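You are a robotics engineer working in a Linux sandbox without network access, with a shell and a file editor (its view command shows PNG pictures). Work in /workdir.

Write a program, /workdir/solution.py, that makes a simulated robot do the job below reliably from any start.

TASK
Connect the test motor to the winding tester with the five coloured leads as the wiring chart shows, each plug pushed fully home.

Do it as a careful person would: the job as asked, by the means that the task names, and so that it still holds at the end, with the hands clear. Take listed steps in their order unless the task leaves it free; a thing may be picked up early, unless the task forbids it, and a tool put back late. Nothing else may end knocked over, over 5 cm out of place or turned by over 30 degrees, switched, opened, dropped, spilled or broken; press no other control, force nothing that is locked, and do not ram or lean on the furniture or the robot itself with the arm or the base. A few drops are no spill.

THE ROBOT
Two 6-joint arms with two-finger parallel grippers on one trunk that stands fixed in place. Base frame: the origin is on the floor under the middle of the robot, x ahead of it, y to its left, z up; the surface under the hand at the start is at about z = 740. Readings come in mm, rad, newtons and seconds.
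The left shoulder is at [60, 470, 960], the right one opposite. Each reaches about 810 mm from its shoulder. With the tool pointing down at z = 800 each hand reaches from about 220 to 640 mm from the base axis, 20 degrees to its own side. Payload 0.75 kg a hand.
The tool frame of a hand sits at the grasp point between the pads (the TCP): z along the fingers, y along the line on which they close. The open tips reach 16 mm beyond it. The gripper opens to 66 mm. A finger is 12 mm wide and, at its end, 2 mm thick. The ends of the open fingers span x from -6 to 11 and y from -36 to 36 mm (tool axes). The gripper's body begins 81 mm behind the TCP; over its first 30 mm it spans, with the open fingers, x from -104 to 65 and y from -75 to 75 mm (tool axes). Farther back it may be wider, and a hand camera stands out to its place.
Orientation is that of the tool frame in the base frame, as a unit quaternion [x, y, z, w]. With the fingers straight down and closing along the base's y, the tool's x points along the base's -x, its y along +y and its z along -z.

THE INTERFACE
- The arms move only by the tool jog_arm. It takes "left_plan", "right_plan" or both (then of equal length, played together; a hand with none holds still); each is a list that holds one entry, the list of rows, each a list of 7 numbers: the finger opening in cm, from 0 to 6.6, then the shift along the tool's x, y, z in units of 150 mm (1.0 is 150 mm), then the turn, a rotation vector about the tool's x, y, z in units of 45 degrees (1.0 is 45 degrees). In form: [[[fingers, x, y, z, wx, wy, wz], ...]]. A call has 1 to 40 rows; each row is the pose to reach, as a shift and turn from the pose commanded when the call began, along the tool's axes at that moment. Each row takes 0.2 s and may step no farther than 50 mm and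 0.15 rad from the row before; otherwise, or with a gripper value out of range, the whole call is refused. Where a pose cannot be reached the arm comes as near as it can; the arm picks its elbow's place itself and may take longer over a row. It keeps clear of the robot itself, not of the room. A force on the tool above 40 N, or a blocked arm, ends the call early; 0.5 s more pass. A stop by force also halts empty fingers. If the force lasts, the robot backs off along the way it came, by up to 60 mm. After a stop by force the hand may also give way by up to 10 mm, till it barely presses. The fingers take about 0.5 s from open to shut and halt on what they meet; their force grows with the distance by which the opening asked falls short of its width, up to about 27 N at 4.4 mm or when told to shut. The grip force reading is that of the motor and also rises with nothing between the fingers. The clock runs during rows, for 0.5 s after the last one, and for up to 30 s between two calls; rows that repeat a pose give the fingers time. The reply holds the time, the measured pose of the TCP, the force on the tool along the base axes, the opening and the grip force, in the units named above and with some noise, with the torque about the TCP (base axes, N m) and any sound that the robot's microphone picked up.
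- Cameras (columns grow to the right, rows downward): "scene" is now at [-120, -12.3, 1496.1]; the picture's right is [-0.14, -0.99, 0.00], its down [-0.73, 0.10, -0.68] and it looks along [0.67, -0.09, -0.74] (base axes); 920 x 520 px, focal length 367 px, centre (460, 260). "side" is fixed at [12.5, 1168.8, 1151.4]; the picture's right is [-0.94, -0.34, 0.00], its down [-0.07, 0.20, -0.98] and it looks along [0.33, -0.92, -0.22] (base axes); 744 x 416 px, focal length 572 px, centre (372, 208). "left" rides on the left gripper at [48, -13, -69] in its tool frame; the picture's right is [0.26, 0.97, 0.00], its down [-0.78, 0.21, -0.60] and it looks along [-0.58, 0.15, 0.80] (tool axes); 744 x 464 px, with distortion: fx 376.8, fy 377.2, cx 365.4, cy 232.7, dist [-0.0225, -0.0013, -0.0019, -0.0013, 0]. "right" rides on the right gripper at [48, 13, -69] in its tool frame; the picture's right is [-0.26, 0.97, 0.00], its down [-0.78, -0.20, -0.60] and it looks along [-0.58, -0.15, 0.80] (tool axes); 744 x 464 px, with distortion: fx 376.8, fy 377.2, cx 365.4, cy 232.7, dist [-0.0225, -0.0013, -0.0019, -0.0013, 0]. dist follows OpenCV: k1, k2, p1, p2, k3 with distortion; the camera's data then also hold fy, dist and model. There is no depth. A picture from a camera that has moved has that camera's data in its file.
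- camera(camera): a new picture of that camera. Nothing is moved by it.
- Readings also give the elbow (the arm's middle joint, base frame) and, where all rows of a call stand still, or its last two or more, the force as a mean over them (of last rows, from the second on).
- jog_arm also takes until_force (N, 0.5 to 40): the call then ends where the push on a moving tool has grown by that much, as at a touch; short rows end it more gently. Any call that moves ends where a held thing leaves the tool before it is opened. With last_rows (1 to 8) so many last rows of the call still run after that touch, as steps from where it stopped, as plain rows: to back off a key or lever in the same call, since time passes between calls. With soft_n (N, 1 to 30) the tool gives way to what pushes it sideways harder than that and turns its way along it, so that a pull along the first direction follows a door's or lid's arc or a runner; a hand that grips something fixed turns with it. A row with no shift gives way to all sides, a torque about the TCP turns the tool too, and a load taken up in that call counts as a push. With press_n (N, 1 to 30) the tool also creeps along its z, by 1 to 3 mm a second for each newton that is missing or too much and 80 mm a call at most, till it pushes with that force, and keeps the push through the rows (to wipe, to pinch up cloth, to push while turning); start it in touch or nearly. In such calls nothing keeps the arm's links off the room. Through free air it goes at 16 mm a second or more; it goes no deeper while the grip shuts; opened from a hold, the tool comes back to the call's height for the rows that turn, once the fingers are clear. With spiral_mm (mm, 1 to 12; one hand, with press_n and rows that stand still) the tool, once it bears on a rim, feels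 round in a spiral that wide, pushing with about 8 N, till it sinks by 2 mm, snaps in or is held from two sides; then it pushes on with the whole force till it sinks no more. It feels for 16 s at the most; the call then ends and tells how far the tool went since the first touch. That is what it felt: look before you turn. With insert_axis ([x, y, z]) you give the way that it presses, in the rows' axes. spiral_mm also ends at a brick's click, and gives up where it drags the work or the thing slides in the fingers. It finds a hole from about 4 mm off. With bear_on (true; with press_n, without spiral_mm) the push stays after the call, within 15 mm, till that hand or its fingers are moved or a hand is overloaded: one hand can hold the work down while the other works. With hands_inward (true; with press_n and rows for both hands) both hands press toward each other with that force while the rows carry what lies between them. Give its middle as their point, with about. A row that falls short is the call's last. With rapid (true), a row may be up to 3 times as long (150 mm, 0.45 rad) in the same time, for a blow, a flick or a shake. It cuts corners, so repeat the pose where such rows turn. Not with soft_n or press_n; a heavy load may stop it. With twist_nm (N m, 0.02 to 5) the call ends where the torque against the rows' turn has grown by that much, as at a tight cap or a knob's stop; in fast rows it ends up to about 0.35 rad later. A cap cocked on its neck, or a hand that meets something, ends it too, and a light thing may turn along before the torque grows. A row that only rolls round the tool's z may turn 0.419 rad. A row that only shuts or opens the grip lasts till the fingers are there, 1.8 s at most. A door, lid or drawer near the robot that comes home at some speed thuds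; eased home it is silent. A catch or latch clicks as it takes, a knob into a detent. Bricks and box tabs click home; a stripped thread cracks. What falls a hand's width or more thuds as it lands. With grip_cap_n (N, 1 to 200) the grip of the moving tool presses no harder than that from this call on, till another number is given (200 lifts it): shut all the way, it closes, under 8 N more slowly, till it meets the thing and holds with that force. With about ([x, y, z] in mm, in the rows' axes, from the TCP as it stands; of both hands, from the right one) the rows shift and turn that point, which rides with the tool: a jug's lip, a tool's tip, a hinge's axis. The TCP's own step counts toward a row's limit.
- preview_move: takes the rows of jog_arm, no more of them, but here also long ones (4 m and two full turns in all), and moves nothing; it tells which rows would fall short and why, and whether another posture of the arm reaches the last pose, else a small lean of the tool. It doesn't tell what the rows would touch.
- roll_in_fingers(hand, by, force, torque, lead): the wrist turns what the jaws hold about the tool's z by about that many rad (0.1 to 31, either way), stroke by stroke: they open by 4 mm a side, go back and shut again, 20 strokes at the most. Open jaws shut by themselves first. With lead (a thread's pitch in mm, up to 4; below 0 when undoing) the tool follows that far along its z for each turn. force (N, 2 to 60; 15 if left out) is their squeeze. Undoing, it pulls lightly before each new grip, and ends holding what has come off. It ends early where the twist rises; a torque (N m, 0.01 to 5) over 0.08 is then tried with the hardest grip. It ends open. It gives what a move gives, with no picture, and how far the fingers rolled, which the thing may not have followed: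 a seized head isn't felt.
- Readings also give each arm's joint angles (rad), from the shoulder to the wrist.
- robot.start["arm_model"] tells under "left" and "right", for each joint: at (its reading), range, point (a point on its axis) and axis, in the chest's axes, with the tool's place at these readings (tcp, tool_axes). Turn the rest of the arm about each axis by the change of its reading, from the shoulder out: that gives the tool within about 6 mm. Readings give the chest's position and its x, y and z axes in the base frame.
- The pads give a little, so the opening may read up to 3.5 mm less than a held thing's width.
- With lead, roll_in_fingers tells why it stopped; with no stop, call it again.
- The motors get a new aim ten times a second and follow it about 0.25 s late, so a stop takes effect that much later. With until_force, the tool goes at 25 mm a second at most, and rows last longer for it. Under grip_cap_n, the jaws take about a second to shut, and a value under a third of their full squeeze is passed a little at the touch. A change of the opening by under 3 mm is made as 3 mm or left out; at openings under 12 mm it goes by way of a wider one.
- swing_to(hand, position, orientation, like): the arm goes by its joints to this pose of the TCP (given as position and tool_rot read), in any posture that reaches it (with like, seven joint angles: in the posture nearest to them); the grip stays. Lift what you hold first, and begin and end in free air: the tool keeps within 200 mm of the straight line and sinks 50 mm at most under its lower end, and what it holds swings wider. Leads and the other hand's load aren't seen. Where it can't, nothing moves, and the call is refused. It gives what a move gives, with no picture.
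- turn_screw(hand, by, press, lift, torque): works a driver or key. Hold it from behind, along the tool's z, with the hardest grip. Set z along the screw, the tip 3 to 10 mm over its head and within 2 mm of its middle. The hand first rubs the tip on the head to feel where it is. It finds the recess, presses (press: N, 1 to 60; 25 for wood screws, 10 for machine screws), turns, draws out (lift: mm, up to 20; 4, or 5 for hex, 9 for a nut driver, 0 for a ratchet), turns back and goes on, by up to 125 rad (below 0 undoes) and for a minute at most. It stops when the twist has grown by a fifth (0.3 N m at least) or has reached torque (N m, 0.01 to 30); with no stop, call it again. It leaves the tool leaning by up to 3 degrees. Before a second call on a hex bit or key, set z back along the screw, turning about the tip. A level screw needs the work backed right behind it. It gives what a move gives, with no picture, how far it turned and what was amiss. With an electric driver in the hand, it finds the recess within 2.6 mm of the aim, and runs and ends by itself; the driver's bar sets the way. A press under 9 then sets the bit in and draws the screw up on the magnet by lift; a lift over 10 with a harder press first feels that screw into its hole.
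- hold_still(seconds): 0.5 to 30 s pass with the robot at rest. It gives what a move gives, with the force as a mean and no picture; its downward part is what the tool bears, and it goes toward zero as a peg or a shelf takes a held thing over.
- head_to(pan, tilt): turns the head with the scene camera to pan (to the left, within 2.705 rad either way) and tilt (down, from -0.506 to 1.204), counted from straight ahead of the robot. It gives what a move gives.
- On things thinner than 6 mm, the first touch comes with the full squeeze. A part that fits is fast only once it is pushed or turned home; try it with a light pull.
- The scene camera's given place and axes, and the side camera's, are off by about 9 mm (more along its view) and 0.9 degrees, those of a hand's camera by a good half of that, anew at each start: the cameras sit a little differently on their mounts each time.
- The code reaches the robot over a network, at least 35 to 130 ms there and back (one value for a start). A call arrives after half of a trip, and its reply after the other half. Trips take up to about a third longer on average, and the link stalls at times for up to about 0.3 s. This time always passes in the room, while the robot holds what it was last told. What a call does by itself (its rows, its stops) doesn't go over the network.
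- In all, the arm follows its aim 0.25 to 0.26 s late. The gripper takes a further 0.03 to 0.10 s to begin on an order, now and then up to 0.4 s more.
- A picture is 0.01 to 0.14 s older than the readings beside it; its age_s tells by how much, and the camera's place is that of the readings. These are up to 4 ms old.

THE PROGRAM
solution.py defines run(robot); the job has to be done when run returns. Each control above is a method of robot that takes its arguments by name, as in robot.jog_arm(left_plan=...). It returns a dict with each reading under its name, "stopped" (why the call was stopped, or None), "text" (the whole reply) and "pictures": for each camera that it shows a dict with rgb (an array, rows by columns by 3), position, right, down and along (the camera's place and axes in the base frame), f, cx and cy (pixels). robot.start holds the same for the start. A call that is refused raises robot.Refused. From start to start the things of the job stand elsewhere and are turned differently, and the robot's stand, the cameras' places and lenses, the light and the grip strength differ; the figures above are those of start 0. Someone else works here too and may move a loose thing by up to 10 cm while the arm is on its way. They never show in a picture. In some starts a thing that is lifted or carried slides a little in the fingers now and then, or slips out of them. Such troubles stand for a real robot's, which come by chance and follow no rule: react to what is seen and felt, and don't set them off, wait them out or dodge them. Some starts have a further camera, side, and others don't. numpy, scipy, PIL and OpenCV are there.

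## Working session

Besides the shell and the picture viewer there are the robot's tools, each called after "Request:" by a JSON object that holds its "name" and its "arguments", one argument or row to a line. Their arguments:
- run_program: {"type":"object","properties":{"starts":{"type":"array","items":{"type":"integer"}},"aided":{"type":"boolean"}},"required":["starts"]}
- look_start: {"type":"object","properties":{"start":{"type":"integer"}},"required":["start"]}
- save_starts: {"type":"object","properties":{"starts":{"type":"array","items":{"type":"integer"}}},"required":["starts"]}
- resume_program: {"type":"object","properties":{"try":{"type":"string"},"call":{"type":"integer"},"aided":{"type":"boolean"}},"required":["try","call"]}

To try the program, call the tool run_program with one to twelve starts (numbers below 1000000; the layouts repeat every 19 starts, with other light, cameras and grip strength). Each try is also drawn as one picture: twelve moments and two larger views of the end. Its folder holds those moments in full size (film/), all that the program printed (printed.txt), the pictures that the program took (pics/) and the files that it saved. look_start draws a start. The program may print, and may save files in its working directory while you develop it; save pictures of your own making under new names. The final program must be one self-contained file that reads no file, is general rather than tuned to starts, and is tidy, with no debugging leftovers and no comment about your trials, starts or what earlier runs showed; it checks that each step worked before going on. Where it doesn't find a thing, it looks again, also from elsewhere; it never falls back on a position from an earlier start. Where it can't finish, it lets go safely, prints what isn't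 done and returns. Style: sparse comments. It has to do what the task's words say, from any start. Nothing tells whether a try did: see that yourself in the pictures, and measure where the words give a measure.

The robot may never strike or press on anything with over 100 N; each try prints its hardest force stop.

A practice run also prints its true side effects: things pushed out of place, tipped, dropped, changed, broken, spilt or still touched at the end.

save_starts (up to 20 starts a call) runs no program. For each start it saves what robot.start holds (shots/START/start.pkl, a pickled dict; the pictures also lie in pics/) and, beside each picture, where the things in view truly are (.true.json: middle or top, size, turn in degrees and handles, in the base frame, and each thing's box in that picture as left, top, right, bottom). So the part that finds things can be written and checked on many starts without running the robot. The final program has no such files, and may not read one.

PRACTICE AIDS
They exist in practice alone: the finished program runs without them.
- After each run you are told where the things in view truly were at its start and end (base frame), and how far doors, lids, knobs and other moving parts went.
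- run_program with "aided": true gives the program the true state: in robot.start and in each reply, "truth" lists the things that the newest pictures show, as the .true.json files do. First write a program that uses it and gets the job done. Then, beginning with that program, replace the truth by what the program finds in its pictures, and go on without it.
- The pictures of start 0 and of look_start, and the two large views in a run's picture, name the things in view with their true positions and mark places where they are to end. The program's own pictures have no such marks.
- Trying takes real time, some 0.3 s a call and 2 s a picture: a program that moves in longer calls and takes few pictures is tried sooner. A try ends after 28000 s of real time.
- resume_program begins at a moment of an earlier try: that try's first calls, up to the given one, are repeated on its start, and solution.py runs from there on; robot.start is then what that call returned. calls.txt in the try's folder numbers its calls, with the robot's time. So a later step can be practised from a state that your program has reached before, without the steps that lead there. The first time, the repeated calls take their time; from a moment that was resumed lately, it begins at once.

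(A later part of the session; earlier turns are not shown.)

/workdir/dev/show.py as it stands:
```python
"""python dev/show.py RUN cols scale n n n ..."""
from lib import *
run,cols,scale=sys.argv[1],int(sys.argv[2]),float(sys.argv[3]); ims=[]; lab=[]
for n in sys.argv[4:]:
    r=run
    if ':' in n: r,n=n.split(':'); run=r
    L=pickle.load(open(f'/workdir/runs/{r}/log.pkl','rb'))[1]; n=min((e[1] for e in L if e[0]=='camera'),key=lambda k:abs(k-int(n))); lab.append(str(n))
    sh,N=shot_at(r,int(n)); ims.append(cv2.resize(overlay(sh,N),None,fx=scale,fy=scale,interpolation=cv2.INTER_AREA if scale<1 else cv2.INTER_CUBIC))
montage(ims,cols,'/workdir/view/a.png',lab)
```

Request:
{"name": "run_program", "arguments": {
  "starts": [33,35,32,38,39,40,41,42,43,44,45,46]
}}

```text
start 33: the program ran to its end; ended at 960 s after 900 calls; force stops 0; side effects: none; picture: runs/029_start33/film.png
truly, at the start (base frame, mm): red test lead middle [399.0, 58.0, 743.0]; red plug middle [348.0, 374.0, 747.0], turned 9.0 degrees; red plug middle [454.0, -257.0, 747.0], turned 3.0 degrees; yellow test lead middle [288.0, 29.0, 743.0]; yellow plug middle [282.0, 344.0, 747.0], turned 0.0 degrees; yellow plug middle [312.0, -286.0, 747.0], turned 7.0 degrees; blue test lead middle [432.0, -98.0, 744.0]; blue plug middle [427.0, 218.0, 747.0], turned 1.0 degrees; blue plug middle [436.0, -416.0, 747.0], turned 1.0 degrees; black test lead middle [494.0, -75.0, 743.0]; black plug middle [517.0, 245.0, 747.0], turned -4.0 degrees; black plug middle [472.0, -395.0, 747.0], turned -4.0 degrees; green test lead middle [296.0, -38.0, 745.0]; green plug middle [335.0, 277.0, 747.0], turned -3.0 degrees; green plug middle [266.0, -355.0, 747.0], turned -4.0 degrees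; winding tester middle [637.0, 56.0, 802.0], turned -99.0 degrees
truly, at the end (base frame, mm): red test lead middle [394.0, 0.0, 756.0]; red plug middle [551.0, 150.0, 782.0], turned -99.0 degrees; red plug middle [528.0, -195.0, 782.0], turned 81.0 degrees; yellow test lead middle [382.0, -1.0, 757.0]; yellow plug middle [545.0, 111.0, 782.0], turned -99.0 degrees; yellow plug middle [534.0, -155.0, 782.0], turned 81.0 degrees; blue test lead middle [385.0, -102.0, 755.0]; blue plug middle [539.0, 71.0, 782.0], turned -99.0 degrees; blue plug middle [516.0, -274.0, 782.0], turned -83.0 degrees; black test lead middle [387.0, -121.0, 756.0]; black plug middle [533.0, 32.0, 782.0], turned -99.0 degrees; black plug middle [510.0, -313.0, 782.0], turned 82.0 degrees; green test lead middle [364.0, -90.0, 758.0]; green plug middle [527.0, -8.0, 782.0], turned -99.0 degrees; green plug middle [522.0, -234.0, 782.0], turned 81.0 degrees; thumb nut middle [355.0, 450.0, 747.0], turned -90.0 degrees
PTC: the black plug has slid in the fingers
PTC: the black plug lies too close to a box
W: the blue plug is not in the fingers
W: the blue plug has slid in the fingers
PTC: the black plug has slid in the fingers
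All ten plugs are home.

start 35: the program ran to its end; ended at 1135 s after 991 calls; force stops 0; side effects: none; picture: runs/029_start35/film.png
truly, at the start (base frame, mm): red test lead middle [459.0, -30.0, 743.0]; red plug middle [471.0, 291.0, 747.0], turned -1.0 degrees; red plug middle [456.0, -351.0, 747.0], turned 2.0 degrees; yellow test lead middle [279.0, -81.0, 743.0]; yellow plug middle [278.0, 240.0, 747.0], turned 0.0 degrees; yellow plug middle [279.0, -401.0, 747.0], turned 0.0 degrees; blue test lead middle [484.0, -113.0, 743.0]; blue plug middle [446.0, 206.0, 747.0], turned 6.0 degrees; blue plug middle [525.0, -430.0, 747.0], turned 7.0 degrees; black test lead middle [491.0, -123.0, 745.0]; black plug middle [490.0, 181.0, 747.0], turned 22.0 degrees; black plug middle [480.0, -431.0, 747.0], turned 13.0 degrees; green test lead middle [340.0, -105.0, 743.0]; green plug middle [321.0, 215.0, 747.0], turned 4.0 degrees; green plug middle [360.0, -425.0, 747.0], turned 4.0 degrees; winding tester middle [621.0, 10.0, 802.0], turned -84.0 degrees
truly, at the end (base frame, mm): red test lead middle [379.0, -42.0, 756.0]; red plug middle [514.0, 80.0, 782.0], turned -84.0 degrees; red plug middle [529.0, -214.0, 782.0], turned 90.0 degrees; yellow test lead middle [363.0, -98.0, 757.0]; yellow plug middle [518.0, 40.0, 782.0], turned -84.0 degrees; yellow plug middle [530.0, -174.0, 782.0], turned 90.0 degrees; blue test lead middle [392.0, -140.0, 756.0]; blue plug middle [522.0, 1.0, 782.0], turned -85.0 degrees; blue plug middle [529.0, -294.0, 782.0], turned 90.0 degrees; black test lead middle [403.0, -106.0, 754.0]; black plug middle [525.0, -39.0, 782.0], turned -85.0 degrees; black plug middle [528.0, -265.0,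 748.0], turned 176.0 degrees; green test lead middle [374.0, -126.0, 757.0]; green plug middle [530.0, -79.0, 782.0], turned -85.0 degrees; green plug middle [529.0, -254.0, 782.0], turned 89.0 degrees; thumb nut middle [355.0, 400.0, 747.0], turned -90.0 degrees
PTC: the black plug cannot be found
PTC: there is no room to take the black plug
PTC: there is no room to take the black plug
PTC: the black plug cannot be found
PTC: the black plug cannot be found
PTC: the black plug cannot be found
PTC: the black plug cannot be found
PTC: the black plug cannot be found
Not done: black to motor PTC

start 32: the program ran to its end; ended at 957 s after 855 calls; force stops 0; side effects: wt yellow lead a on the floor; wt yellow lead b on the floor; picture: runs/029_start32/film.png
truly, at the start (base frame, mm): red test lead middle [381.0, 83.0, 744.0]; red plug middle [373.0, 403.0, 747.0], turned 0.0 degrees; red plug middle [391.0, -237.0, 747.0], turned 2.0 degrees; yellow test lead middle [269.0, 78.0, 743.0]; yellow plug middle [272.0, 399.0, 747.0], turned -1.0 degrees; yellow plug middle [266.0, -242.0, 747.0], turned -1.0 degrees; blue test lead middle [369.0, 202.0, 743.0]; blue plug middle [421.0, 518.0, 747.0], turned -11.0 degrees; blue plug middle [311.0, -112.0, 747.0], turned -11.0 degrees; black test lead middle [485.0, 112.0, 743.0]; black plug middle [477.0, 433.0, 747.0], turned 1.0 degrees; black plug middle [493.0, -208.0, 747.0], turned 1.0 degrees; green test lead middle [347.0, 167.0, 743.0]; green plug middle [326.0, 483.0, 747.0], turned 5.0 degrees; green plug middle [364.0, -149.0, 747.0], turned 0.0 degrees; test motor middle [635.0, -62.0, 810.0], turned -95.0 degrees
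truly, at the end (base frame, mm): red test lead middle [403.0, 98.0, 759.0]; red plug middle [535.0, 305.0, 782.0], turned -85.0 degrees; red plug middle [534.0, -13.0, 782.0], turned 87.0 degrees; yellow test lead middle [220.0, 493.0, 4.0]; yellow plug middle [81.0, 235.0, 47.0], turned -22.0 degrees; yellow plug middle [224.0, 780.0, 7.0], turned 26.0 degrees; blue test lead middle [385.0, 86.0, 756.0]; blue plug middle [543.0, 226.0, 782.0], turned -85.0 degrees; blue plug middle [527.0, -92.0, 782.0], turned 85.0 degrees; black test lead middle [405.0, 79.0, 756.0]; black plug middle [545.0, 186.0, 782.0], turned -85.0 degrees; black plug middle [524.0, -132.0, 782.0], turned 85.0 degrees; green test lead middle [378.0, 71.0, 757.0]; green plug middle [550.0, 146.0, 782.0], turned -85.0 degrees; green plug middle [531.0, -53.0, 782.0], turned 85.0 degrees; varnish pot middle [390.0, -575.0, 767.0], turned -90.0 degrees
T: the black plug lies too close to a box
T: the black plug lies too close to a box
V: the arm was stopped
V: the yellow plug cannot be found
L2: the yellow plug cannot be found
L2: the yellow plug cannot be found
V: the yellow plug cannot be found
V: the yellow plug cannot be found
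L2: the yellow plug cannot be found
L2: the yellow plug cannot be found
V: the yellow plug cannot be found
V: the yellow plug cannot be found
U: the red plug has slid in the fingers
L2: the yellow plug cannot be found
L2: the yellow plug cannot be found
V: the yellow plug cannot be found
V: the yellow plug cannot be found
L2: the yellow plug cannot be found
L2: the yellow plug cannot be found
Not done: yellow to tester L2, yellow to motor V

start 38: the program ran to its end; ended at 686 s after 616 calls; force stops 0; side effects: none; picture: runs/029_start38/film.png
truly, at the start (base frame, mm): red test lead middle [371.0, -21.0, 743.0]; red plug middle [370.0, 300.0, 747.0], turned 0.0 degrees; red plug middle [373.0, -341.0, 747.0], turned 0.0 degrees; yellow test lead middle [284.0, -42.0, 743.0]; yellow plug middle [303.0, 278.0, 747.0], turned -4.0 degrees; yellow plug middle [264.0, -362.0, 747.0], turned -4.0 degrees; blue test lead middle [429.0, -3.0, 743.0]; blue plug middle [443.0, 317.0, 747.0], turned -2.0 degrees; blue plug middle [416.0, -324.0, 747.0], turned -2.0 degrees; black test lead middle [489.0, -63.0, 743.0]; black plug middle [478.0, 257.0, 747.0], turned 2.0 degrees; black plug middle [500.0, -384.0, 747.0], turned 2.0 degrees; green test lead middle [329.0, 46.0, 743.0]; green plug middle [329.0, 367.0, 747.0], turned 0.0 degrees; green plug middle [328.0, -274.0, 747.0], turned 0.0 degrees; winding tester middle [626.0, 151.0, 802.0], turned -84.0 degrees
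truly, at the end (base frame, mm): red test lead middle [391.0, 11.0, 755.0]; red plug middle [519.0, 219.0, 782.0], turned -84.0 degrees; red plug middle [536.0, -138.0, 782.0], turned 85.0 degrees; yellow test lead middle [372.0, 26.0, 758.0]; yellow plug middle [523.0, 180.0, 782.0], turned -84.0 degrees; yellow plug middle [539.0, -99.0, 782.0], turned 85.0 degrees; blue test lead middle [381.0, -25.0, 757.0]; blue plug middle [527.0, 140.0, 782.0], turned -84.0 degrees; blue plug middle [529.0, -218.0, 782.0], turned 85.0 degrees; black test lead middle [388.0, -50.0, 757.0]; black plug middle [532.0, 100.0, 782.0], turned -84.0 degrees; black plug middle [525.0, -258.0, 782.0], turned 85.0 degrees; green test lead middle [375.0, -31.0, 758.0]; green plug middle [536.0, 60.0, 782.0], turned -84.0 degrees; green plug middle [532.0, -178.0, 782.0], turned 85.0 degrees; thumb nut middle [355.0, 500.0, 747.0], turned -90.0 degrees
All ten plugs are home.

start 39: the program ran to its end; ended at 682 s after 650 calls; force stops 0; side effects: none; picture: runs/029_start39/film.png
truly, at the start (base frame, mm): red test lead middle [336.0, 92.0, 743.0]; red plug middle [322.0, 407.0, 747.0], turned -6.0 degrees; red plug middle [365.0, -224.0, 747.0], turned 4.0 degrees; yellow test lead middle [266.0, -58.0, 743.0]; yellow plug middle [267.0, 263.0, 747.0], turned 0.0 degrees; yellow plug middle [265.0, -378.0, 747.0], turned 0.0 degrees; blue test lead middle [425.0, 2.0, 743.0]; blue plug middle [404.0, 322.0, 747.0], turned 4.0 degrees; blue plug middle [445.0, -318.0, 747.0], turned 4.0 degrees; black test lead middle [471.0, -18.0, 743.0]; black plug middle [458.0, 303.0, 747.0], turned 2.0 degrees; black plug middle [484.0, -338.0, 747.0], turned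 2.0 degrees; green test lead middle [318.0, 12.0, 744.0]; green plug middle [352.0, 326.0, 747.0], turned -9.0 degrees; green plug middle [321.0, -305.0, 747.0], turned -2.0 degrees; winding tester middle [600.0, 147.0, 802.0], turned -85.0 degrees
truly, at the end (base frame, mm): red test lead middle [360.0, 58.0, 757.0]; red plug middle [495.0, 218.0, 782.0], turned -85.0 degrees; red plug middle [536.0, -92.0, 782.0], turned 76.0 degrees; yellow test lead middle [360.0, 45.0, 759.0]; yellow plug middle [498.0, 178.0, 782.0], turned -85.0 degrees; yellow plug middle [545.0, -53.0, 782.0], turned 76.0 degrees; blue test lead middle [370.0, -11.0, 759.0]; blue plug middle [501.0, 139.0, 782.0], turned -86.0 degrees; blue plug middle [517.0, -170.0, 782.0], turned -104.0 degrees; black test lead middle [367.0, -63.0, 757.0]; black plug middle [504.0, 99.0, 782.0], turned -85.0 degrees; black plug middle [507.0, -209.0, 782.0], turned 76.0 degrees; green test lead middle [360.0, 10.0, 758.0]; green plug middle [508.0, 59.0, 782.0], turned -86.0 degrees; green plug middle [526.0, -131.0, 782.0], turned 76.0 degrees; thumb nut middle [355.0, 500.0, 747.0], turned -90.0 degrees
All ten plugs are home.

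start 40: the program ran to its end; ended at 795 s after 690 calls; force stops 0; side effects: none; picture: runs/029_start40/film.png
truly, at the start (base frame, mm): red test lead middle [362.0, 147.0, 743.0]; red plug middle [343.0, 467.0, 747.0], turned 3.0 degrees; red plug middle [382.0, -173.0, 747.0], turned 3.0 degrees; yellow test lead middle [257.0, -1.0, 743.0]; yellow plug middle [257.0, 320.0, 747.0], turned 0.0 degrees; yellow plug middle [257.0, -321.0, 747.0], turned 0.0 degrees; blue test lead middle [437.0, 100.0, 743.0]; blue plug middle [429.0, 420.0, 747.0], turned 1.0 degrees; blue plug middle [445.0, -221.0, 747.0], turned 1.0 degrees; black test lead middle [483.0, 4.0, 743.0]; black plug middle [500.0, 324.0, 747.0], turned -3.0 degrees; black plug middle [465.0, -316.0, 747.0], turned -3.0 degrees; green test lead middle [318.0, 110.0, 743.0]; green plug middle [306.0, 430.0, 747.0], turned 2.0 degrees; green plug middle [329.0, -211.0, 747.0], turned 2.0 degrees; test motor middle [629.0, -145.0, 810.0], turned -97.0 degrees
truly, at the end (base frame, mm): red test lead middle [381.0, 97.0, 756.0]; red plug middle [531.0, 255.0, 782.0], turned -85.0 degrees; red plug middle [529.0, -92.0, 782.0], turned 83.0 degrees; yellow test lead middle [379.0, 56.0, 759.0]; yellow plug middle [534.0, 215.0, 782.0], turned -85.0 degrees; yellow plug middle [535.0, -52.0, 782.0], turned 83.0 degrees; blue test lead middle [392.0, 29.0, 757.0]; blue plug middle [538.0, 175.0, 782.0], turned -85.0 degrees; blue plug middle [519.0, -171.0, 782.0], turned -97.0 degrees; black test lead middle [396.0, -46.0, 755.0]; black plug middle [541.0, 136.0, 782.0], turned -85.0 degrees; black plug middle [515.0, -211.0, 782.0], turned 83.0 degrees; green test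 lead middle [433.0, 77.0, 764.0]; green plug middle [523.0, 304.0, 747.0], turned -159.0 degrees; green plug middle [525.0, -131.0, 782.0], turned -97.0 degrees; thumb nut middle [355.0, 550.0, 747.0], turned -90.0 degrees
E: there is no room to take the green plug
E: there is no room to take the green plug
E: there is no room to take the green plug
E: there is no room to take the green plug
E: there is no room to take the green plug
E: there is no room to take the green plug
E: there is no room to take the green plug
E: there is no room to take the green plug
Not done: green to tester E

start 41: the program ran to its end; ended at 691 s after 603 calls; force stops 0; side effects: none; picture: runs/029_start41/film.png
truly, at the start (base frame, mm): red test lead middle [381.0, 121.0, 743.0]; red plug middle [402.0, 441.0, 747.0], turned -4.0 degrees; red plug middle [360.0, -199.0, 747.0], turned -4.0 degrees; yellow test lead middle [289.0, 95.0, 743.0]; yellow plug middle [302.0, 415.0, 747.0], turned -2.0 degrees; yellow plug middle [275.0, -225.0, 747.0], turned -2.0 degrees; blue test lead middle [411.0, 3.0, 743.0]; blue plug middle [408.0, 324.0, 747.0], turned 0.0 degrees; blue plug middle [413.0, -317.0, 747.0], turned 0.0 degrees; black test lead middle [474.0, 45.0, 743.0]; black plug middle [465.0, 365.0, 747.0], turned 2.0 degrees; black plug middle [484.0, -276.0, 747.0], turned 2.0 degrees; green test lead middle [310.0, 13.0, 743.0]; green plug middle [340.0, 332.0, 747.0], turned -5.0 degrees; green plug middle [280.0, -306.0, 747.0], turned -5.0 degrees; winding tester middle [618.0, 220.0, 802.0], turned -98.0 degrees
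truly, at the end (base frame, mm): red test lead middle [379.0, 115.0, 755.0]; red plug middle [531.0, 312.0, 782.0], turned -98.0 degrees; red plug middle [489.0, -66.0, 782.0], turned 91.0 degrees; yellow test lead middle [353.0, 118.0, 756.0]; yellow plug middle [525.0, 273.0, 782.0], turned -98.0 degrees; yellow plug middle [488.0, -26.0, 782.0], turned 91.0 degrees; blue test lead middle [375.0, 34.0, 754.0]; blue plug middle [520.0, 233.0, 782.0], turned -98.0 degrees; blue plug middle [491.0, -146.0, 782.0], turned 91.0 degrees; black test lead middle [369.0, 18.0, 755.0]; black plug middle [514.0, 193.0, 782.0], turned -98.0 degrees; black plug middle [492.0, -186.0, 782.0], turned 91.0 degrees; green test lead middle [354.0, 71.0, 756.0]; green plug middle [509.0, 154.0, 782.0], turned -98.0 degrees; green plug middle [490.0, -106.0, 782.0], turned 91.0 degrees; thumb nut middle [355.0, 550.0, 747.0], turned -90.0 degrees
All ten plugs are home.

start 42: the program ran to its end; ended at 743 s after 673 calls; force stops 0; side effects: none; picture: runs/029_start42/film.png
truly, at the start (base frame, mm): red test lead middle [382.0, 65.0, 743.0]; red plug middle [357.0, 384.0, 747.0], turned 5.0 degrees; red plug middle [409.0, -255.0, 747.0], turned 5.0 degrees; yellow test lead middle [281.0, -55.0, 743.0]; yellow plug middle [282.0, 266.0, 747.0], turned 0.0 degrees; yellow plug middle [279.0, -375.0, 747.0], turned 0.0 degrees; blue test lead middle [419.0, -41.0, 743.0]; blue plug middle [408.0, 279.0, 747.0], turned 2.0 degrees; blue plug middle [429.0, -362.0, 747.0], turned 2.0 degrees; black test lead middle [482.0, -10.0, 743.0]; black plug middle [460.0, 310.0, 747.0], turned 4.0 degrees; black plug middle [503.0, -329.0, 747.0], turned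 4.0 degrees; green test lead middle [360.0, -44.0, 743.0]; green plug middle [345.0, 276.0, 747.0], turned 3.0 degrees; green plug middle [376.0, -364.0, 747.0], turned 3.0 degrees; test motor middle [599.0, -153.0, 810.0], turned -85.0 degrees
truly, at the end (base frame, mm): red test lead middle [374.0, 40.0, 757.0]; red plug middle [535.0, 235.0, 782.0], turned -91.0 degrees; red plug middle [492.0, -122.0, 782.0], turned 95.0 degrees; yellow test lead middle [363.0, 33.0, 762.0]; yellow plug middle [535.0, 196.0, 782.0], turned -93.0 degrees; yellow plug middle [488.0, -82.0, 782.0], turned 95.0 degrees; blue test lead middle [375.0, -28.0, 754.0]; blue plug middle [534.0, 155.0, 782.0], turned -91.0 degrees; blue plug middle [499.0, -201.0, 782.0], turned 95.0 degrees; black test lead middle [373.0, -48.0, 756.0]; black plug middle [534.0, 116.0, 782.0], turned -91.0 degrees; black plug middle [502.0, -241.0, 782.0], turned 95.0 degrees; green test lead middle [371.0, -39.0, 756.0]; green plug middle [533.0, 76.0, 782.0], turned -91.0 degrees; green plug middle [495.0, -162.0, 782.0], turned 95.0 degrees; thumb nut middle [355.0, 500.0, 747.0], turned -90.0 degrees
L2: the yellow plug has slid in the fingers
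PTC: the black plug has slid in the fingers
All ten plugs are home.

start 43: the program ran to its end; ended at 701 s after 668 calls; force stops 0; side effects: none; picture: runs/029_start43/film.png
truly, at the start (base frame, mm): red test lead middle [387.0, 9.0, 743.0]; red plug middle [384.0, 330.0, 747.0], turned 1.0 degrees; red plug middle [390.0, -311.0, 747.0], turned 1.0 degrees; yellow test lead middle [299.0, 4.0, 743.0]; yellow plug middle [301.0, 324.0, 747.0], turned 0.0 degrees; yellow plug middle [296.0, -317.0, 747.0], turned 0.0 degrees; blue test lead middle [443.0, 14.0, 743.0]; blue plug middle [436.0, 335.0, 747.0], turned 1.0 degrees; blue plug middle [450.0, -306.0, 747.0], turned 1.0 degrees; black test lead middle [503.0, -39.0, 743.0]; black plug middle [490.0, 282.0, 747.0], turned 2.0 degrees; black plug middle [515.0, -359.0, 747.0], turned 2.0 degrees; green test lead middle [337.0, -33.0, 743.0]; green plug middle [341.0, 288.0, 747.0], turned -1.0 degrees; green plug middle [334.0, -353.0, 747.0], turned -1.0 degrees; test motor middle [618.0, -144.0, 810.0], turned -74.0 degrees
truly, at the end (base frame, mm): red test lead middle [373.0, -1.0, 757.0]; red plug middle [517.0, 205.0, 782.0], turned 117.0 degrees; red plug middle [507.0, -134.0, 782.0], turned 106.0 degrees; yellow test lead middle [360.0, -9.0, 758.0]; yellow plug middle [525.0, 165.0, 782.0], turned -79.0 degrees; yellow plug middle [496.0, -95.0, 782.0], turned 106.0 degrees; blue test lead middle [389.0, -50.0, 758.0]; blue plug middle [532.0, 126.0, 782.0], turned -79.0 degrees; blue plug middle [528.0, -211.0, 782.0], turned -75.0 degrees; black test lead middle [400.0, -97.0, 755.0]; black plug middle [540.0, 87.0, 782.0], turned -79.0 degrees; black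 plug middle [539.0, -249.0, 782.0], turned 106.0 degrees; green test lead middle [381.0, -42.0, 758.0]; green plug middle [547.0, 48.0, 782.0], turned -79.0 degrees; green plug middle [517.0, -172.0, 782.0], turned 105.0 degrees; thumb nut middle [355.0, 500.0, 747.0], turned -90.0 degrees
W: the arm was stopped
All ten plugs are home.

start 44: the program ran to its end; ended at 754 s after 722 calls; force stops 0; side effects: none; picture: runs/029_start44/film.png
truly, at the start (base frame, mm): red test lead middle [393.0, 68.0, 743.0]; red plug middle [411.0, 388.0, 747.0], turned -5.0 degrees; red plug middle [379.0, -251.0, 747.0], turned -3.0 degrees; yellow test lead middle [287.0, -50.0, 743.0]; yellow plug middle [225.0, 260.0, 747.0], turned 24.0 degrees; yellow plug middle [292.0, -370.0, 747.0], turned -3.0 degrees; blue test lead middle [419.0, -40.0, 743.0]; blue plug middle [481.0, 272.0, 748.0], turned -21.0 degrees; blue plug middle [416.0, -359.0, 747.0], turned 1.0 degrees; black test lead middle [478.0, -38.0, 743.0]; black plug middle [458.0, 282.0, 747.0], turned 4.0 degrees; black plug middle [497.0, -358.0, 747.0], turned 3.0 degrees; green test lead middle [320.0, 42.0, 743.0]; green plug middle [306.0, 359.0, 747.0], turned 2.0 degrees; green plug middle [332.0, -277.0, 747.0], turned 3.0 degrees; test motor middle [642.0, -159.0, 810.0], turned -84.0 degrees
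truly, at the end (base frame, mm): red test lead middle [388.0, 45.0, 756.0]; red plug middle [531.0, 219.0, 782.0], turned -95.0 degrees; red plug middle [534.0, -130.0, 782.0], turned 96.0 degrees; yellow test lead middle [372.0, 35.0, 757.0]; yellow plug middle [528.0, 179.0, 782.0], turned -95.0 degrees; yellow plug middle [530.0, -90.0, 782.0], turned 96.0 degrees; blue test lead middle [394.0, -58.0, 756.0]; blue plug middle [524.0, 139.0, 782.0], turned -95.0 degrees; blue plug middle [542.0, -210.0, 782.0], turned 96.0 degrees; black test lead middle [394.0, -73.0, 755.0]; black plug middle [520.0, 99.0, 782.0], turned -95.0 degrees; black plug middle [546.0, -249.0, 782.0], turned 96.0 degrees; green test lead middle [367.0, -45.0, 758.0]; green plug middle [517.0, 60.0, 782.0], turned -95.0 degrees; green plug middle [538.0, -170.0, 782.0], turned 96.0 degrees; thumb nut middle [355.0, 500.0, 747.0], turned -90.0 degrees
V: the yellow plug has slid in the fingers
PTC: the black plug has slid in the fingers
All ten plugs are home.

start 45: the program ran to its end; ended at 763 s after 667 calls; force stops 0; side effects: none; picture: runs/029_start45/film.png
truly, at the start (base frame, mm): red test lead middle [362.0, 48.0, 743.0]; red plug middle [412.0, 364.0, 747.0], turned -9.0 degrees; red plug middle [311.0, -269.0, 747.0], turned -9.0 degrees; yellow test lead middle [279.0, -112.0, 743.0]; yellow plug middle [270.0, 202.0, 747.0], turned 6.0 degrees; yellow plug middle [284.0, -428.0, 747.0], turned -12.0 degrees; blue test lead middle [419.0, -49.0, 743.0]; blue plug middle [430.0, 271.0, 747.0], turned -2.0 degrees; blue plug middle [408.0, -370.0, 747.0], turned -2.0 degrees; black test lead middle [468.0, 7.0, 743.0]; black plug middle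 [475.0, 328.0, 747.0], turned -1.0 degrees; black plug middle [462.0, -313.0, 747.0], turned -1.0 degrees; green test lead middle [291.0, -9.0, 744.0]; green plug middle [294.0, 307.0, 747.0], turned -1.0 degrees; green plug middle [259.0, -320.0, 747.0], turned -9.0 degrees; test motor middle [608.0, -202.0, 810.0], turned -95.0 degrees
truly, at the end (base frame, mm): red test lead middle [363.0, 22.0, 757.0]; red plug middle [515.0, 204.0, 782.0], turned -87.0 degrees; red plug middle [508.0, -153.0, 782.0], turned 85.0 degrees; yellow test lead middle [360.0, 11.0, 757.0]; yellow plug middle [517.0, 164.0, 782.0], turned -87.0 degrees; yellow plug middle [511.0, -114.0, 782.0], turned 85.0 degrees; blue test lead middle [368.0, -63.0, 755.0]; blue plug middle [519.0, 125.0, 782.0], turned -87.0 degrees; blue plug middle [501.0, -233.0, 782.0], turned 85.0 degrees; black test lead middle [365.0, -74.0, 756.0]; black plug middle [521.0, 85.0, 782.0], turned -87.0 degrees; black plug middle [497.0, -273.0, 782.0], turned 85.0 degrees; green test lead middle [360.0, -34.0, 757.0]; green plug middle [523.0, 45.0, 782.0], turned -87.0 degrees; green plug middle [504.0, -193.0, 782.0], turned 85.0 degrees; thumb nut middle [355.0, 450.0, 747.0], turned -90.0 degrees
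All ten plugs are home.

start 46: the program ran to its end; ended at 769 s after 678 calls; force stops 0; side effects: none; picture: runs/029_start46/film.png
truly, at the start (base frame, mm): red test lead middle [449.0, 174.0, 743.0]; red plug middle [502.0, 489.0, 747.0], turned -11.0 degrees; red plug middle [389.0, -139.0, 747.0], turned -14.0 degrees; yellow test lead middle [296.0, 60.0, 743.0]; yellow plug middle [372.0, 363.0, 747.0], turned -32.0 degrees; yellow plug middle [289.0, -259.0, 747.0], turned -2.0 degrees; blue test lead middle [484.0, 67.0, 743.0]; blue plug middle [446.0, 384.0, 747.0], turned 6.0 degrees; blue plug middle [521.0, -252.0, 747.0], turned 7.0 degrees; black test lead middle [425.0, 92.0, 743.0]; black plug middle [406.0, 411.0, 747.0], turned 9.0 degrees; black plug middle [459.0, -225.0, 747.0], turned 3.0 degrees; green test lead middle [302.0, 196.0, 743.0]; green plug middle [289.0, 513.0, 747.0], turned -2.0 degrees; green plug middle [323.0, -122.0, 747.0], turned 5.0 degrees; test motor middle [600.0, -28.0, 810.0], turned -88.0 degrees
truly, at the end (base frame, mm): red test lead middle [380.0, 176.0, 757.0]; red plug middle [513.0, 342.0, 782.0], turned 86.0 degrees; red plug middle [494.0, 9.0, 782.0], turned 92.0 degrees; yellow test lead middle [344.0, 164.0, 756.0]; yellow plug middle [509.0, 302.0, 782.0], turned -96.0 degrees; yellow plug middle [493.0, 49.0, 782.0], turned 92.0 degrees; blue test lead middle [389.0, 56.0, 755.0]; blue plug middle [504.0, 262.0, 782.0], turned -96.0 degrees; blue plug middle [497.0, -71.0, 782.0], turned 92.0 degrees; black test lead middle [357.0, 73.0, 756.0]; black plug middle [500.0, 223.0, 782.0], turned -96.0 degrees; black plug middle [498.0, -111.0, 782.0], turned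 92.0 degrees; green test lead middle [341.0, 117.0, 758.0]; green plug middle [495.0, 183.0, 782.0], turned -96.0 degrees; green plug middle [495.0, -31.0, 782.0], turned 92.0 degrees; varnish pot middle [390.0, -575.0, 767.0], turned -90.0 degrees
W: there is no room to take the blue plug
W: there is no room to take the blue plug
All ten plugs are home.
```

```bash
cd /workdir; python dev/brief.py 029_start35 029_start40 029_start32 -a | cut -c1-220 | grep -v 'cannot be found' | head -70
```

```text
== 029_start35
22 l red>L1 way{blue:2}
25 r red>U way{None:2}
28 r red>U |8 SNAP F9 lag28 n7 out0.29
83 r blue>W way{None:2}
86 r blue>W shift@88 <110 r crept [ 9.9 -1.9 -5. ] yaw -0.32> shift@116 <137 r crept [ 5.9  1.9 -3.3] yaw -0.28> |4 SNAP F7 lag20 n9 out0.38
226 r black>PTC room[22. 9.5] <238 r trouble there is no room to take the black plug>
242 l yellow>L2 way{None:2}
245 l yellow>L2 |7 SNAP F9 lag43 n9 out0.05
302 r yellow>V way{None:2}
305 r yellow>V |4 SNAP F9 lag29 n7 out0.01
352 l green>E way{None:2}
355 l green>E |4 SNAP F15 lag72 n9 out-0.00
406 l black>T way{yellow:2}
409 l black>T shift@411 <431 l crept [ 3.8 -0.1 -6. ] yaw 0.07> |4 bias[-0. 0.2 0.3] SNAP F11 lag63 n18 out-0.04
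491 l blue>L3 way{yellow:2,red:np.float64(1.5)}
496 l blue>L3 room[22. 10.5] shift@498 <518 l crept [ 2.   1.  -2.7] yaw 0.00> |4 SNAP F9 lag48 n7 out-0.18
557 l red>L1 way{None:2}
560 l red>L1 |10 SNAP F9 lag38 n6 out0.20
618 r black>PTC way{None:2}
623 r black>PTC <625 r trouble there is no room to take the black plug>
683 r green>PE way{None:2}
688 r green>PE |7 SNAP F5 lag17 n6 out0.06
971 l blue>L3 out-0.22
973 l black>T out0.11
975 l red>L1 out-0.09
977 l yellow>L2 out0.07
979 l green>E out-0.05
982 r blue>W out0.33
984 r red>U out0.38
986 r yellow>V out-0.15
Not done: black to motor PTC
== 029_start40
24 l black>T way{None:2}
27 l black>T shift@29 <50 l crept [-3.5  1.8 -4.9] yaw 0.03> |12 SNAP F9 lag32 n10 out-0.17
110 l blue>L3 way{None:2}
113 l blue>L3 |4 SNAP F9 lag29 n7 out-0.55
160 l yellow>L2 way{None:2}
163 l yellow>L2 shift@165 <186 l crept [ 0.   2.1 -4.3] yaw 0.03> |8 SNAP F9 lag27 n7 out-0.18
233 r yellow>V way{None:2}
236 r yellow>V |4 SNAP F9 lag45 n8 out0.01
285 l green>E MISS@287 way{yellow:2}
302 l green>E <304 l trouble there is no room to take the green plug>
308 l green>E way{yellow:2}
311 l green>E <313 l trouble there is no room to take the green plug>
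317 l red>L1 way{None:2}
320 l red>L1 |4 SNAP F7 lag22 n6 out-0.48
365 r red>U way{yellow:2}
368 r red>U held x4.7 z-0.3 p1 g14.4 |8 SNAP F9 lag40 n6 out0.99
422 r blue>W way{None:2}
427 r blue>W |8 SNAP F9 lag32 n7 out0.87
483 r green>PE way{None:2}
488 r green>PE |5 SNAP F9 lag35 n7 out0.21
537 r black>PTC way{blue:2}
540 r black>PTC shift@542 <563 r crept [ 0.8  1.3 -2.6] yaw -0.20> |10 SNAP F9 lag28 n8 out0.08
616 l green>E way{red:2}
619 l green>E <621 l trouble there is no room to take the green plug>
625 l green>E way{red:2}
628 l green>E <630 l trouble there is no room to take the green plug>
634 l green>E way{red:2}
637 l green>E <639 l trouble there is no room to take the green plug>
643 l green>E way{red:2}
646 l green>E <648 l trouble there is no room to take the green plug>
652 l green>E way{red:2}
655 l green>E <657 l trouble there is no room to take the green plug>
661 l green>E way{red:2}
664 l green>E <666 l trouble there is no room to take the green plug>
670 l black>T out-0.33
672 l blue>L3 out-0.34
674 l yellow>L2 out-0.12
```

```bash
cd /workdir/dev; python show.py 029_start40 3 0.62 16 26 112 162 289 303 618 029_start35:20 27 85 225 237; grep -E 'survey|sight' ../runs/029_start40/notes.txt | grep green | head -20
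```

```text
16 l survey green score 0.97 plug [309. 431. 745.] 96
18 l survey green score 0.93 plug [306. 425. 745.] 96
21 r survey green score 0.84 plug [ 357. -219.  745.] -90
23 r survey green score 1.00 plug [ 352. -209.  745.] -90
287 l sight green score 0.00 plug [309. 431. 745.] 96 None
289 l survey green score 0.26 plug [546. 308. 745.] 24
291 l survey green score 0.44 plug [531. 281. 745.] -72
293 l survey green score 0.51 plug [522. 320. 745.] 96
295 l survey green score 0.00 None
297 l survey green score 0.00 None
299 l survey green score 0.40 plug [515. 296. 745.] -168
301 l sight green score 0.79 plug [522. 320. 745.] 96 0.43/63
304 l sight green score 0.76 plug [521. 310. 744.] 108 0.45/66
310 l sight green score 0.78 plug [523. 311. 743.] 108 0.56/82
313 l sight green score 0.77 plug [523. 310. 745.] 109 0.55/81
485 r sight green score 0.99 plug [ 352. -209.  745.] -90 0.87/128
487 r sight green score 1.00 plug [ 344. -165.  741.] -76 0.87/128
490 r sight green score 1.00 plug [ 341. -163.  740.] -76 0.91/132
493 r sight green score 1.00 plug [ 341. -163.  743.] -76 0.75/110
495 r sight green score 0.91 plug [ 337. -166.  740.] -76 0.71/103
```

View /workdir/view/a.png

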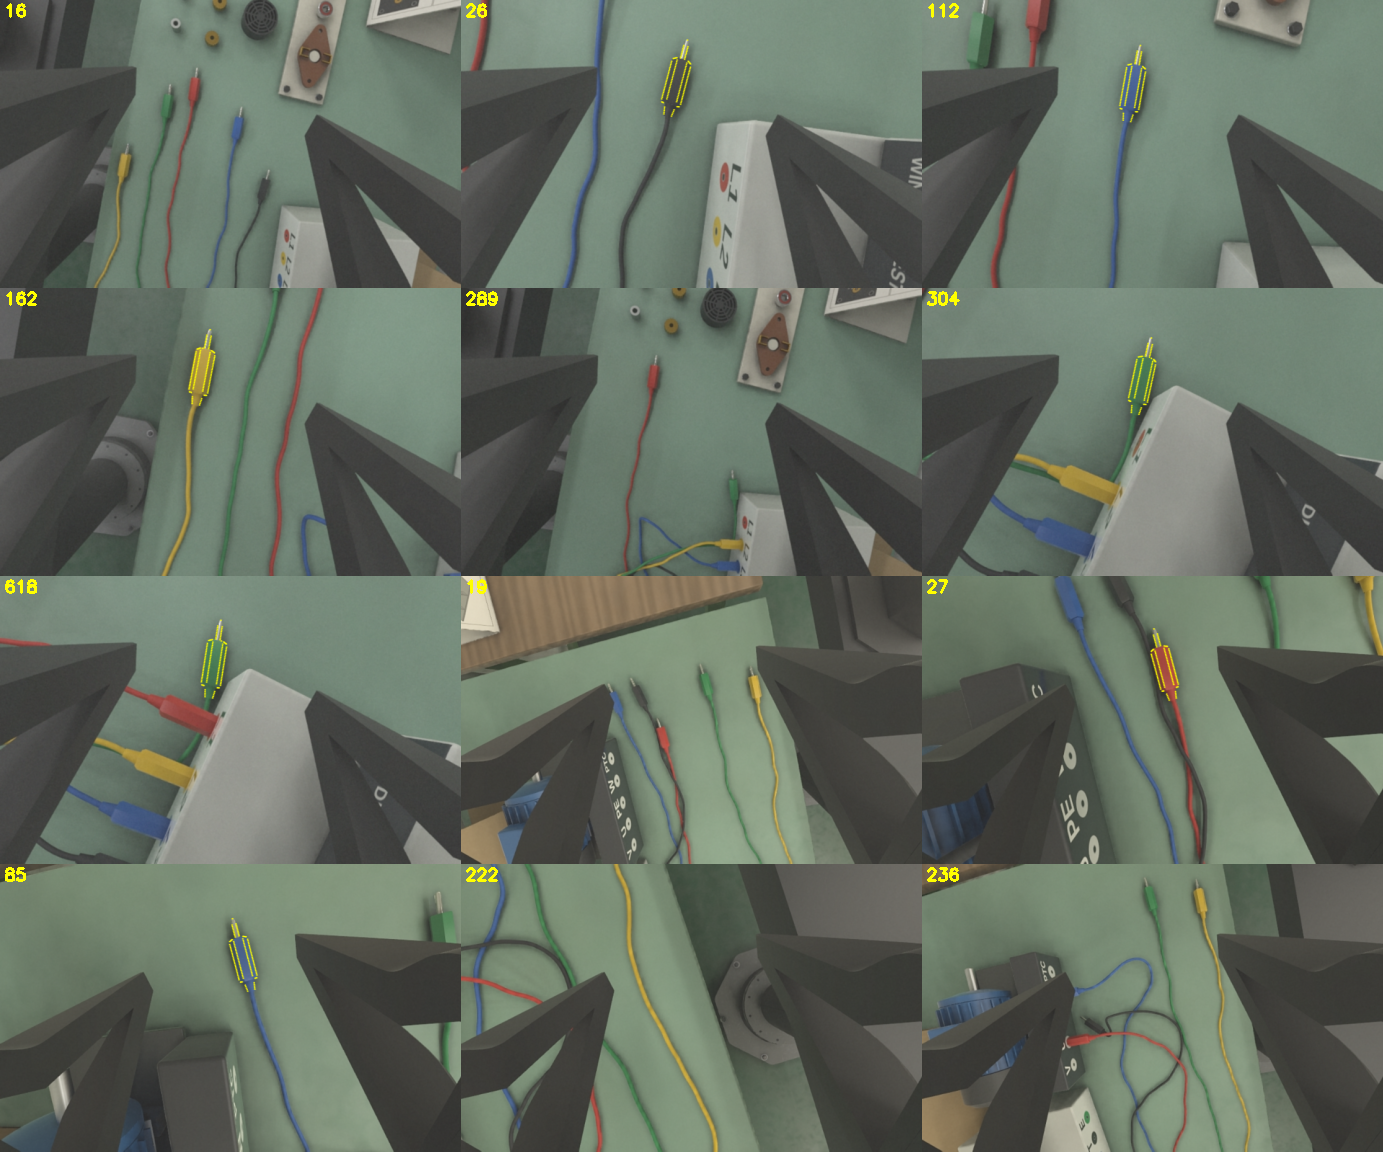

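```bash
cd /workdir/dev; awk '$1>=160 && $1<=205' ../runs/029_start40/notes.txt | cut -c1-130; python show.py 029_start40 3 0.62 18 165 168 170 177 186 191 194 196 198 230 235
```

```text
160 l job yellow L2 set()
162 l sight yellow score 1.00 plug [264. 320. 745.] 90 0.97/143
162 l size {None: 2}
163 l job yellow L2 set()
165 l sight yellow score 0.98 plug [253. 322. 741.] 91 0.92/134
165 l ground [22. 22.] gap_to 156.19
165 l shift plug [253. 323. 741.] 91 place [297. 323. 741.] 80 grasp [-17.  -3.  12.] -2
168 l sight yellow score 0.98 plug [253. 323. 741.] 91 0.81/118
170 l sight yellow score 0.97 plug [255. 326. 743.] 92 0.79/115
172 l down [ 1.2 -1.7  5.6] F [ 0. -1.  1.]
173 l down [ 1.2 -0.9  2.7] F [ 1.  2. 10.]
177 l feel yellow 0.84/81 [-1.2 -0.2  4.8] [-25. -25.  -6.] gap 13.0
179 l down [ 0.4 -3.1  5.9] F [1. 0. 1.]
180 l down [ 0.8 -0.8  2.2] F [0. 0. 1.]
181 l down [ 0.8 -0.6  1.1] F [0. 0. 8.]
186 l sight yellow score 0.67 plug [298. 323. 746.] 79 0.88/117
186 l crept [ 0.   2.1 -4.3] yaw 0.03
187 l down [ 0.1 -1.7  3.7] F [0. 0. 8.]
188 l down [ 0.  -1.7  3.2] F [ 0. -1. 12.]
192 l feel yellow 0.83/94 [-0.1  0.4 -2.6] [-1.  2.  1.] gap 14.6
195 l view 0.87/276 panel [545. 169. 780.] 6
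195 l feel yellow 0.80/91 [-0.   0.4 -3.3] [-0.  2.  2.] gap 14.6
197 l feel yellow 0.90/101 [-0.3  0.4 -3.4] [0. 2. 2.] gap 14.6
197 l aim 0.92/165 [-19.2  -6.4  41.2] L2
199 l feel yellow 0.90/102 [-0.3  0.3 -3.4] [-0.  2.  1.] gap 14.6
199 l aim 0.91/68 [-10.2  -1.6   0.7] L2
199 l bias [0. 0. 0.]
201 l feel yellow 0.90/102 [-0.3  0.3 -3.4] [-0.  2.  1.] gap 14.6
201 l aim 0.89/74 [-6.9  0.3 -0.9] L2
203 l feel yellow 0.87/98 [-0.3  0.3 -3.3] [-0.  2.  1.] gap 14.6
203 l aim 0.91/81 [-4.9 -0.5  0.5] L2
205 l feel yellow 0.83/94 [ 0.4  0.3 -3.2] [-0.  2.  1.] gap 14.6
205 l aim 0.91/84 [-2.2 -2.1  0.1] L2
```

View /workdir/view/a.png

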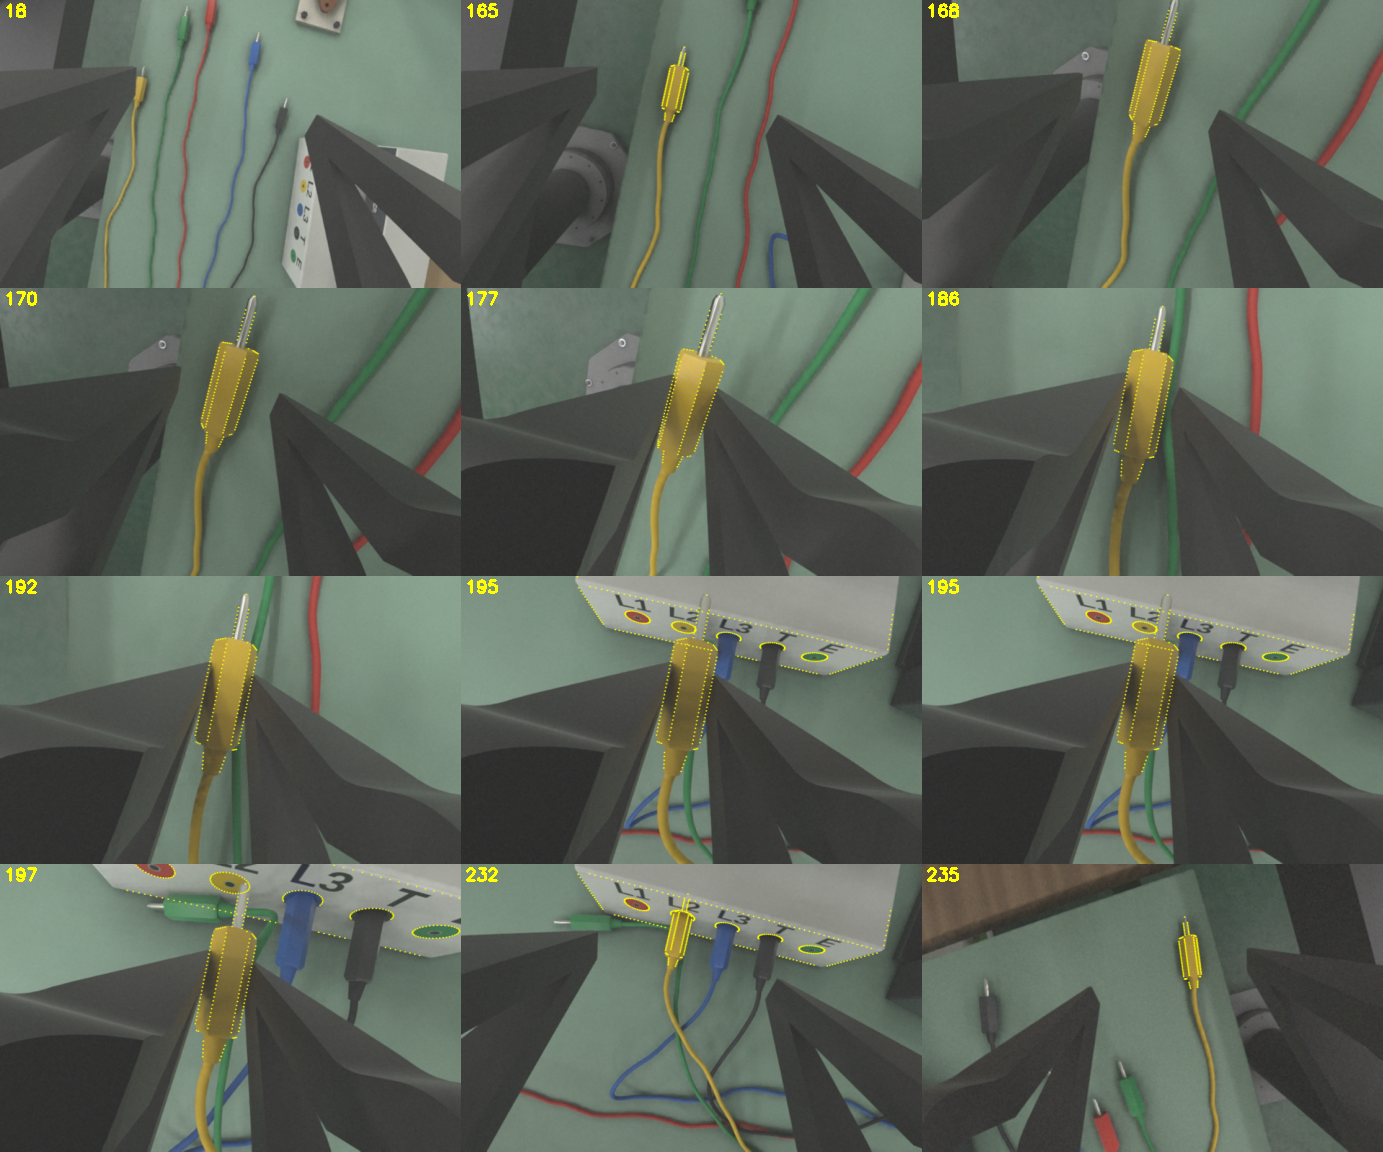

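```bash
cd /workdir; python dev/brief.py 029_start32 -a | cut -c1-220 | head -16; grep -n yellow runs/029_start32/notes.txt | head -24 | cut -c1-140; grep '!!' runs/029_start32/notes.txt | grep -v snap | cut -c1-200
```

```text
== 029_start32
22 l black>T way{None:2}
25 l black>T <32 l trouble the black plug lies too close to a box>
36 l black>T way{None:2}
39 l black>T <46 l trouble the black plug lies too close to a box>
50 r yellow>V way{None:2}
53 r yellow>V <thud stopped in row 3 (right hand): the held thing@68> <68 r trouble the arm was stopped> <thud None@69>
72 r yellow>V MISS@74 <98 r trouble the yellow plug cannot be found>
102 l yellow>L2 MISS@104 <128 l trouble the yellow plug cannot be found>
132 l yellow>L2 <144 l trouble the yellow plug cannot be found>
148 l green>E way{None:2}
151 l green>E |6 SNAP F9 lag35 n7 out-0.50
206 r green>PE way{None:2}
209 r green>PE |5 SNAP F11 lag52 n8 out-0.06
260 r black>PTC way{None:2}
263 r black>PTC shift@265 <286 r crept [3.9 2.2 2.4] yaw -0.10> |4 SNAP F9 lag33 n9 out0.20
6:14 l survey yellow score 0.95 plug [290. 424. 745.] 90
11:16 l survey yellow score 0.95 plug [284. 427. 745.] 90
16:19 r survey yellow score 0.87 plug [ 273. -260.  745.] -90
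21:21 r survey yellow score 0.90 plug [ 270. -258.  745.] -90
43:50 r job yellow V {'U'}
44:52 r sight yellow score 1.00 plug [ 270. -258.  745.] -90 0.80/117
46:53 r job yellow V {'U'}
47:55 r sight yellow score 1.00 plug [ 270. -257.  746.] -91 0.99/146
49:58 r sight yellow score 1.00 plug [ 270. -257.  745.] -91 0.93/137
50:60 r sight yellow score 0.94 plug [ 269. -255.  748.] -91 0.88/129
54:67 r feel yellow 0.89/96 [ 0.5 -0.2  0.6] [ 1. -1. -1.] gap 14.7
58:72 r job yellow V {'U'}
59:74 r sight yellow score 0.00 plug [ 269. -254.  748.] -91 None
60:76 r survey yellow score 0.00 None
61:78 r survey yellow score 0.00 None
62:80 r survey yellow score 0.00 None
63:82 r survey yellow score 0.00 None
64:84 r survey yellow score 0.00 None
65:86 r survey yellow score 0.00 None
66:88 r survey yellow score 0.00 None
67:90 r survey yellow score 0.00 None
68:92 r survey yellow score 0.00 None
69:94 r survey yellow score 0.00 None
70:96 r survey yellow score 0.00 None
68    !! thud stopped in row 3 (right hand): the held thing left the tool; the commanded pose is now the measured one
69    !! thud None
```

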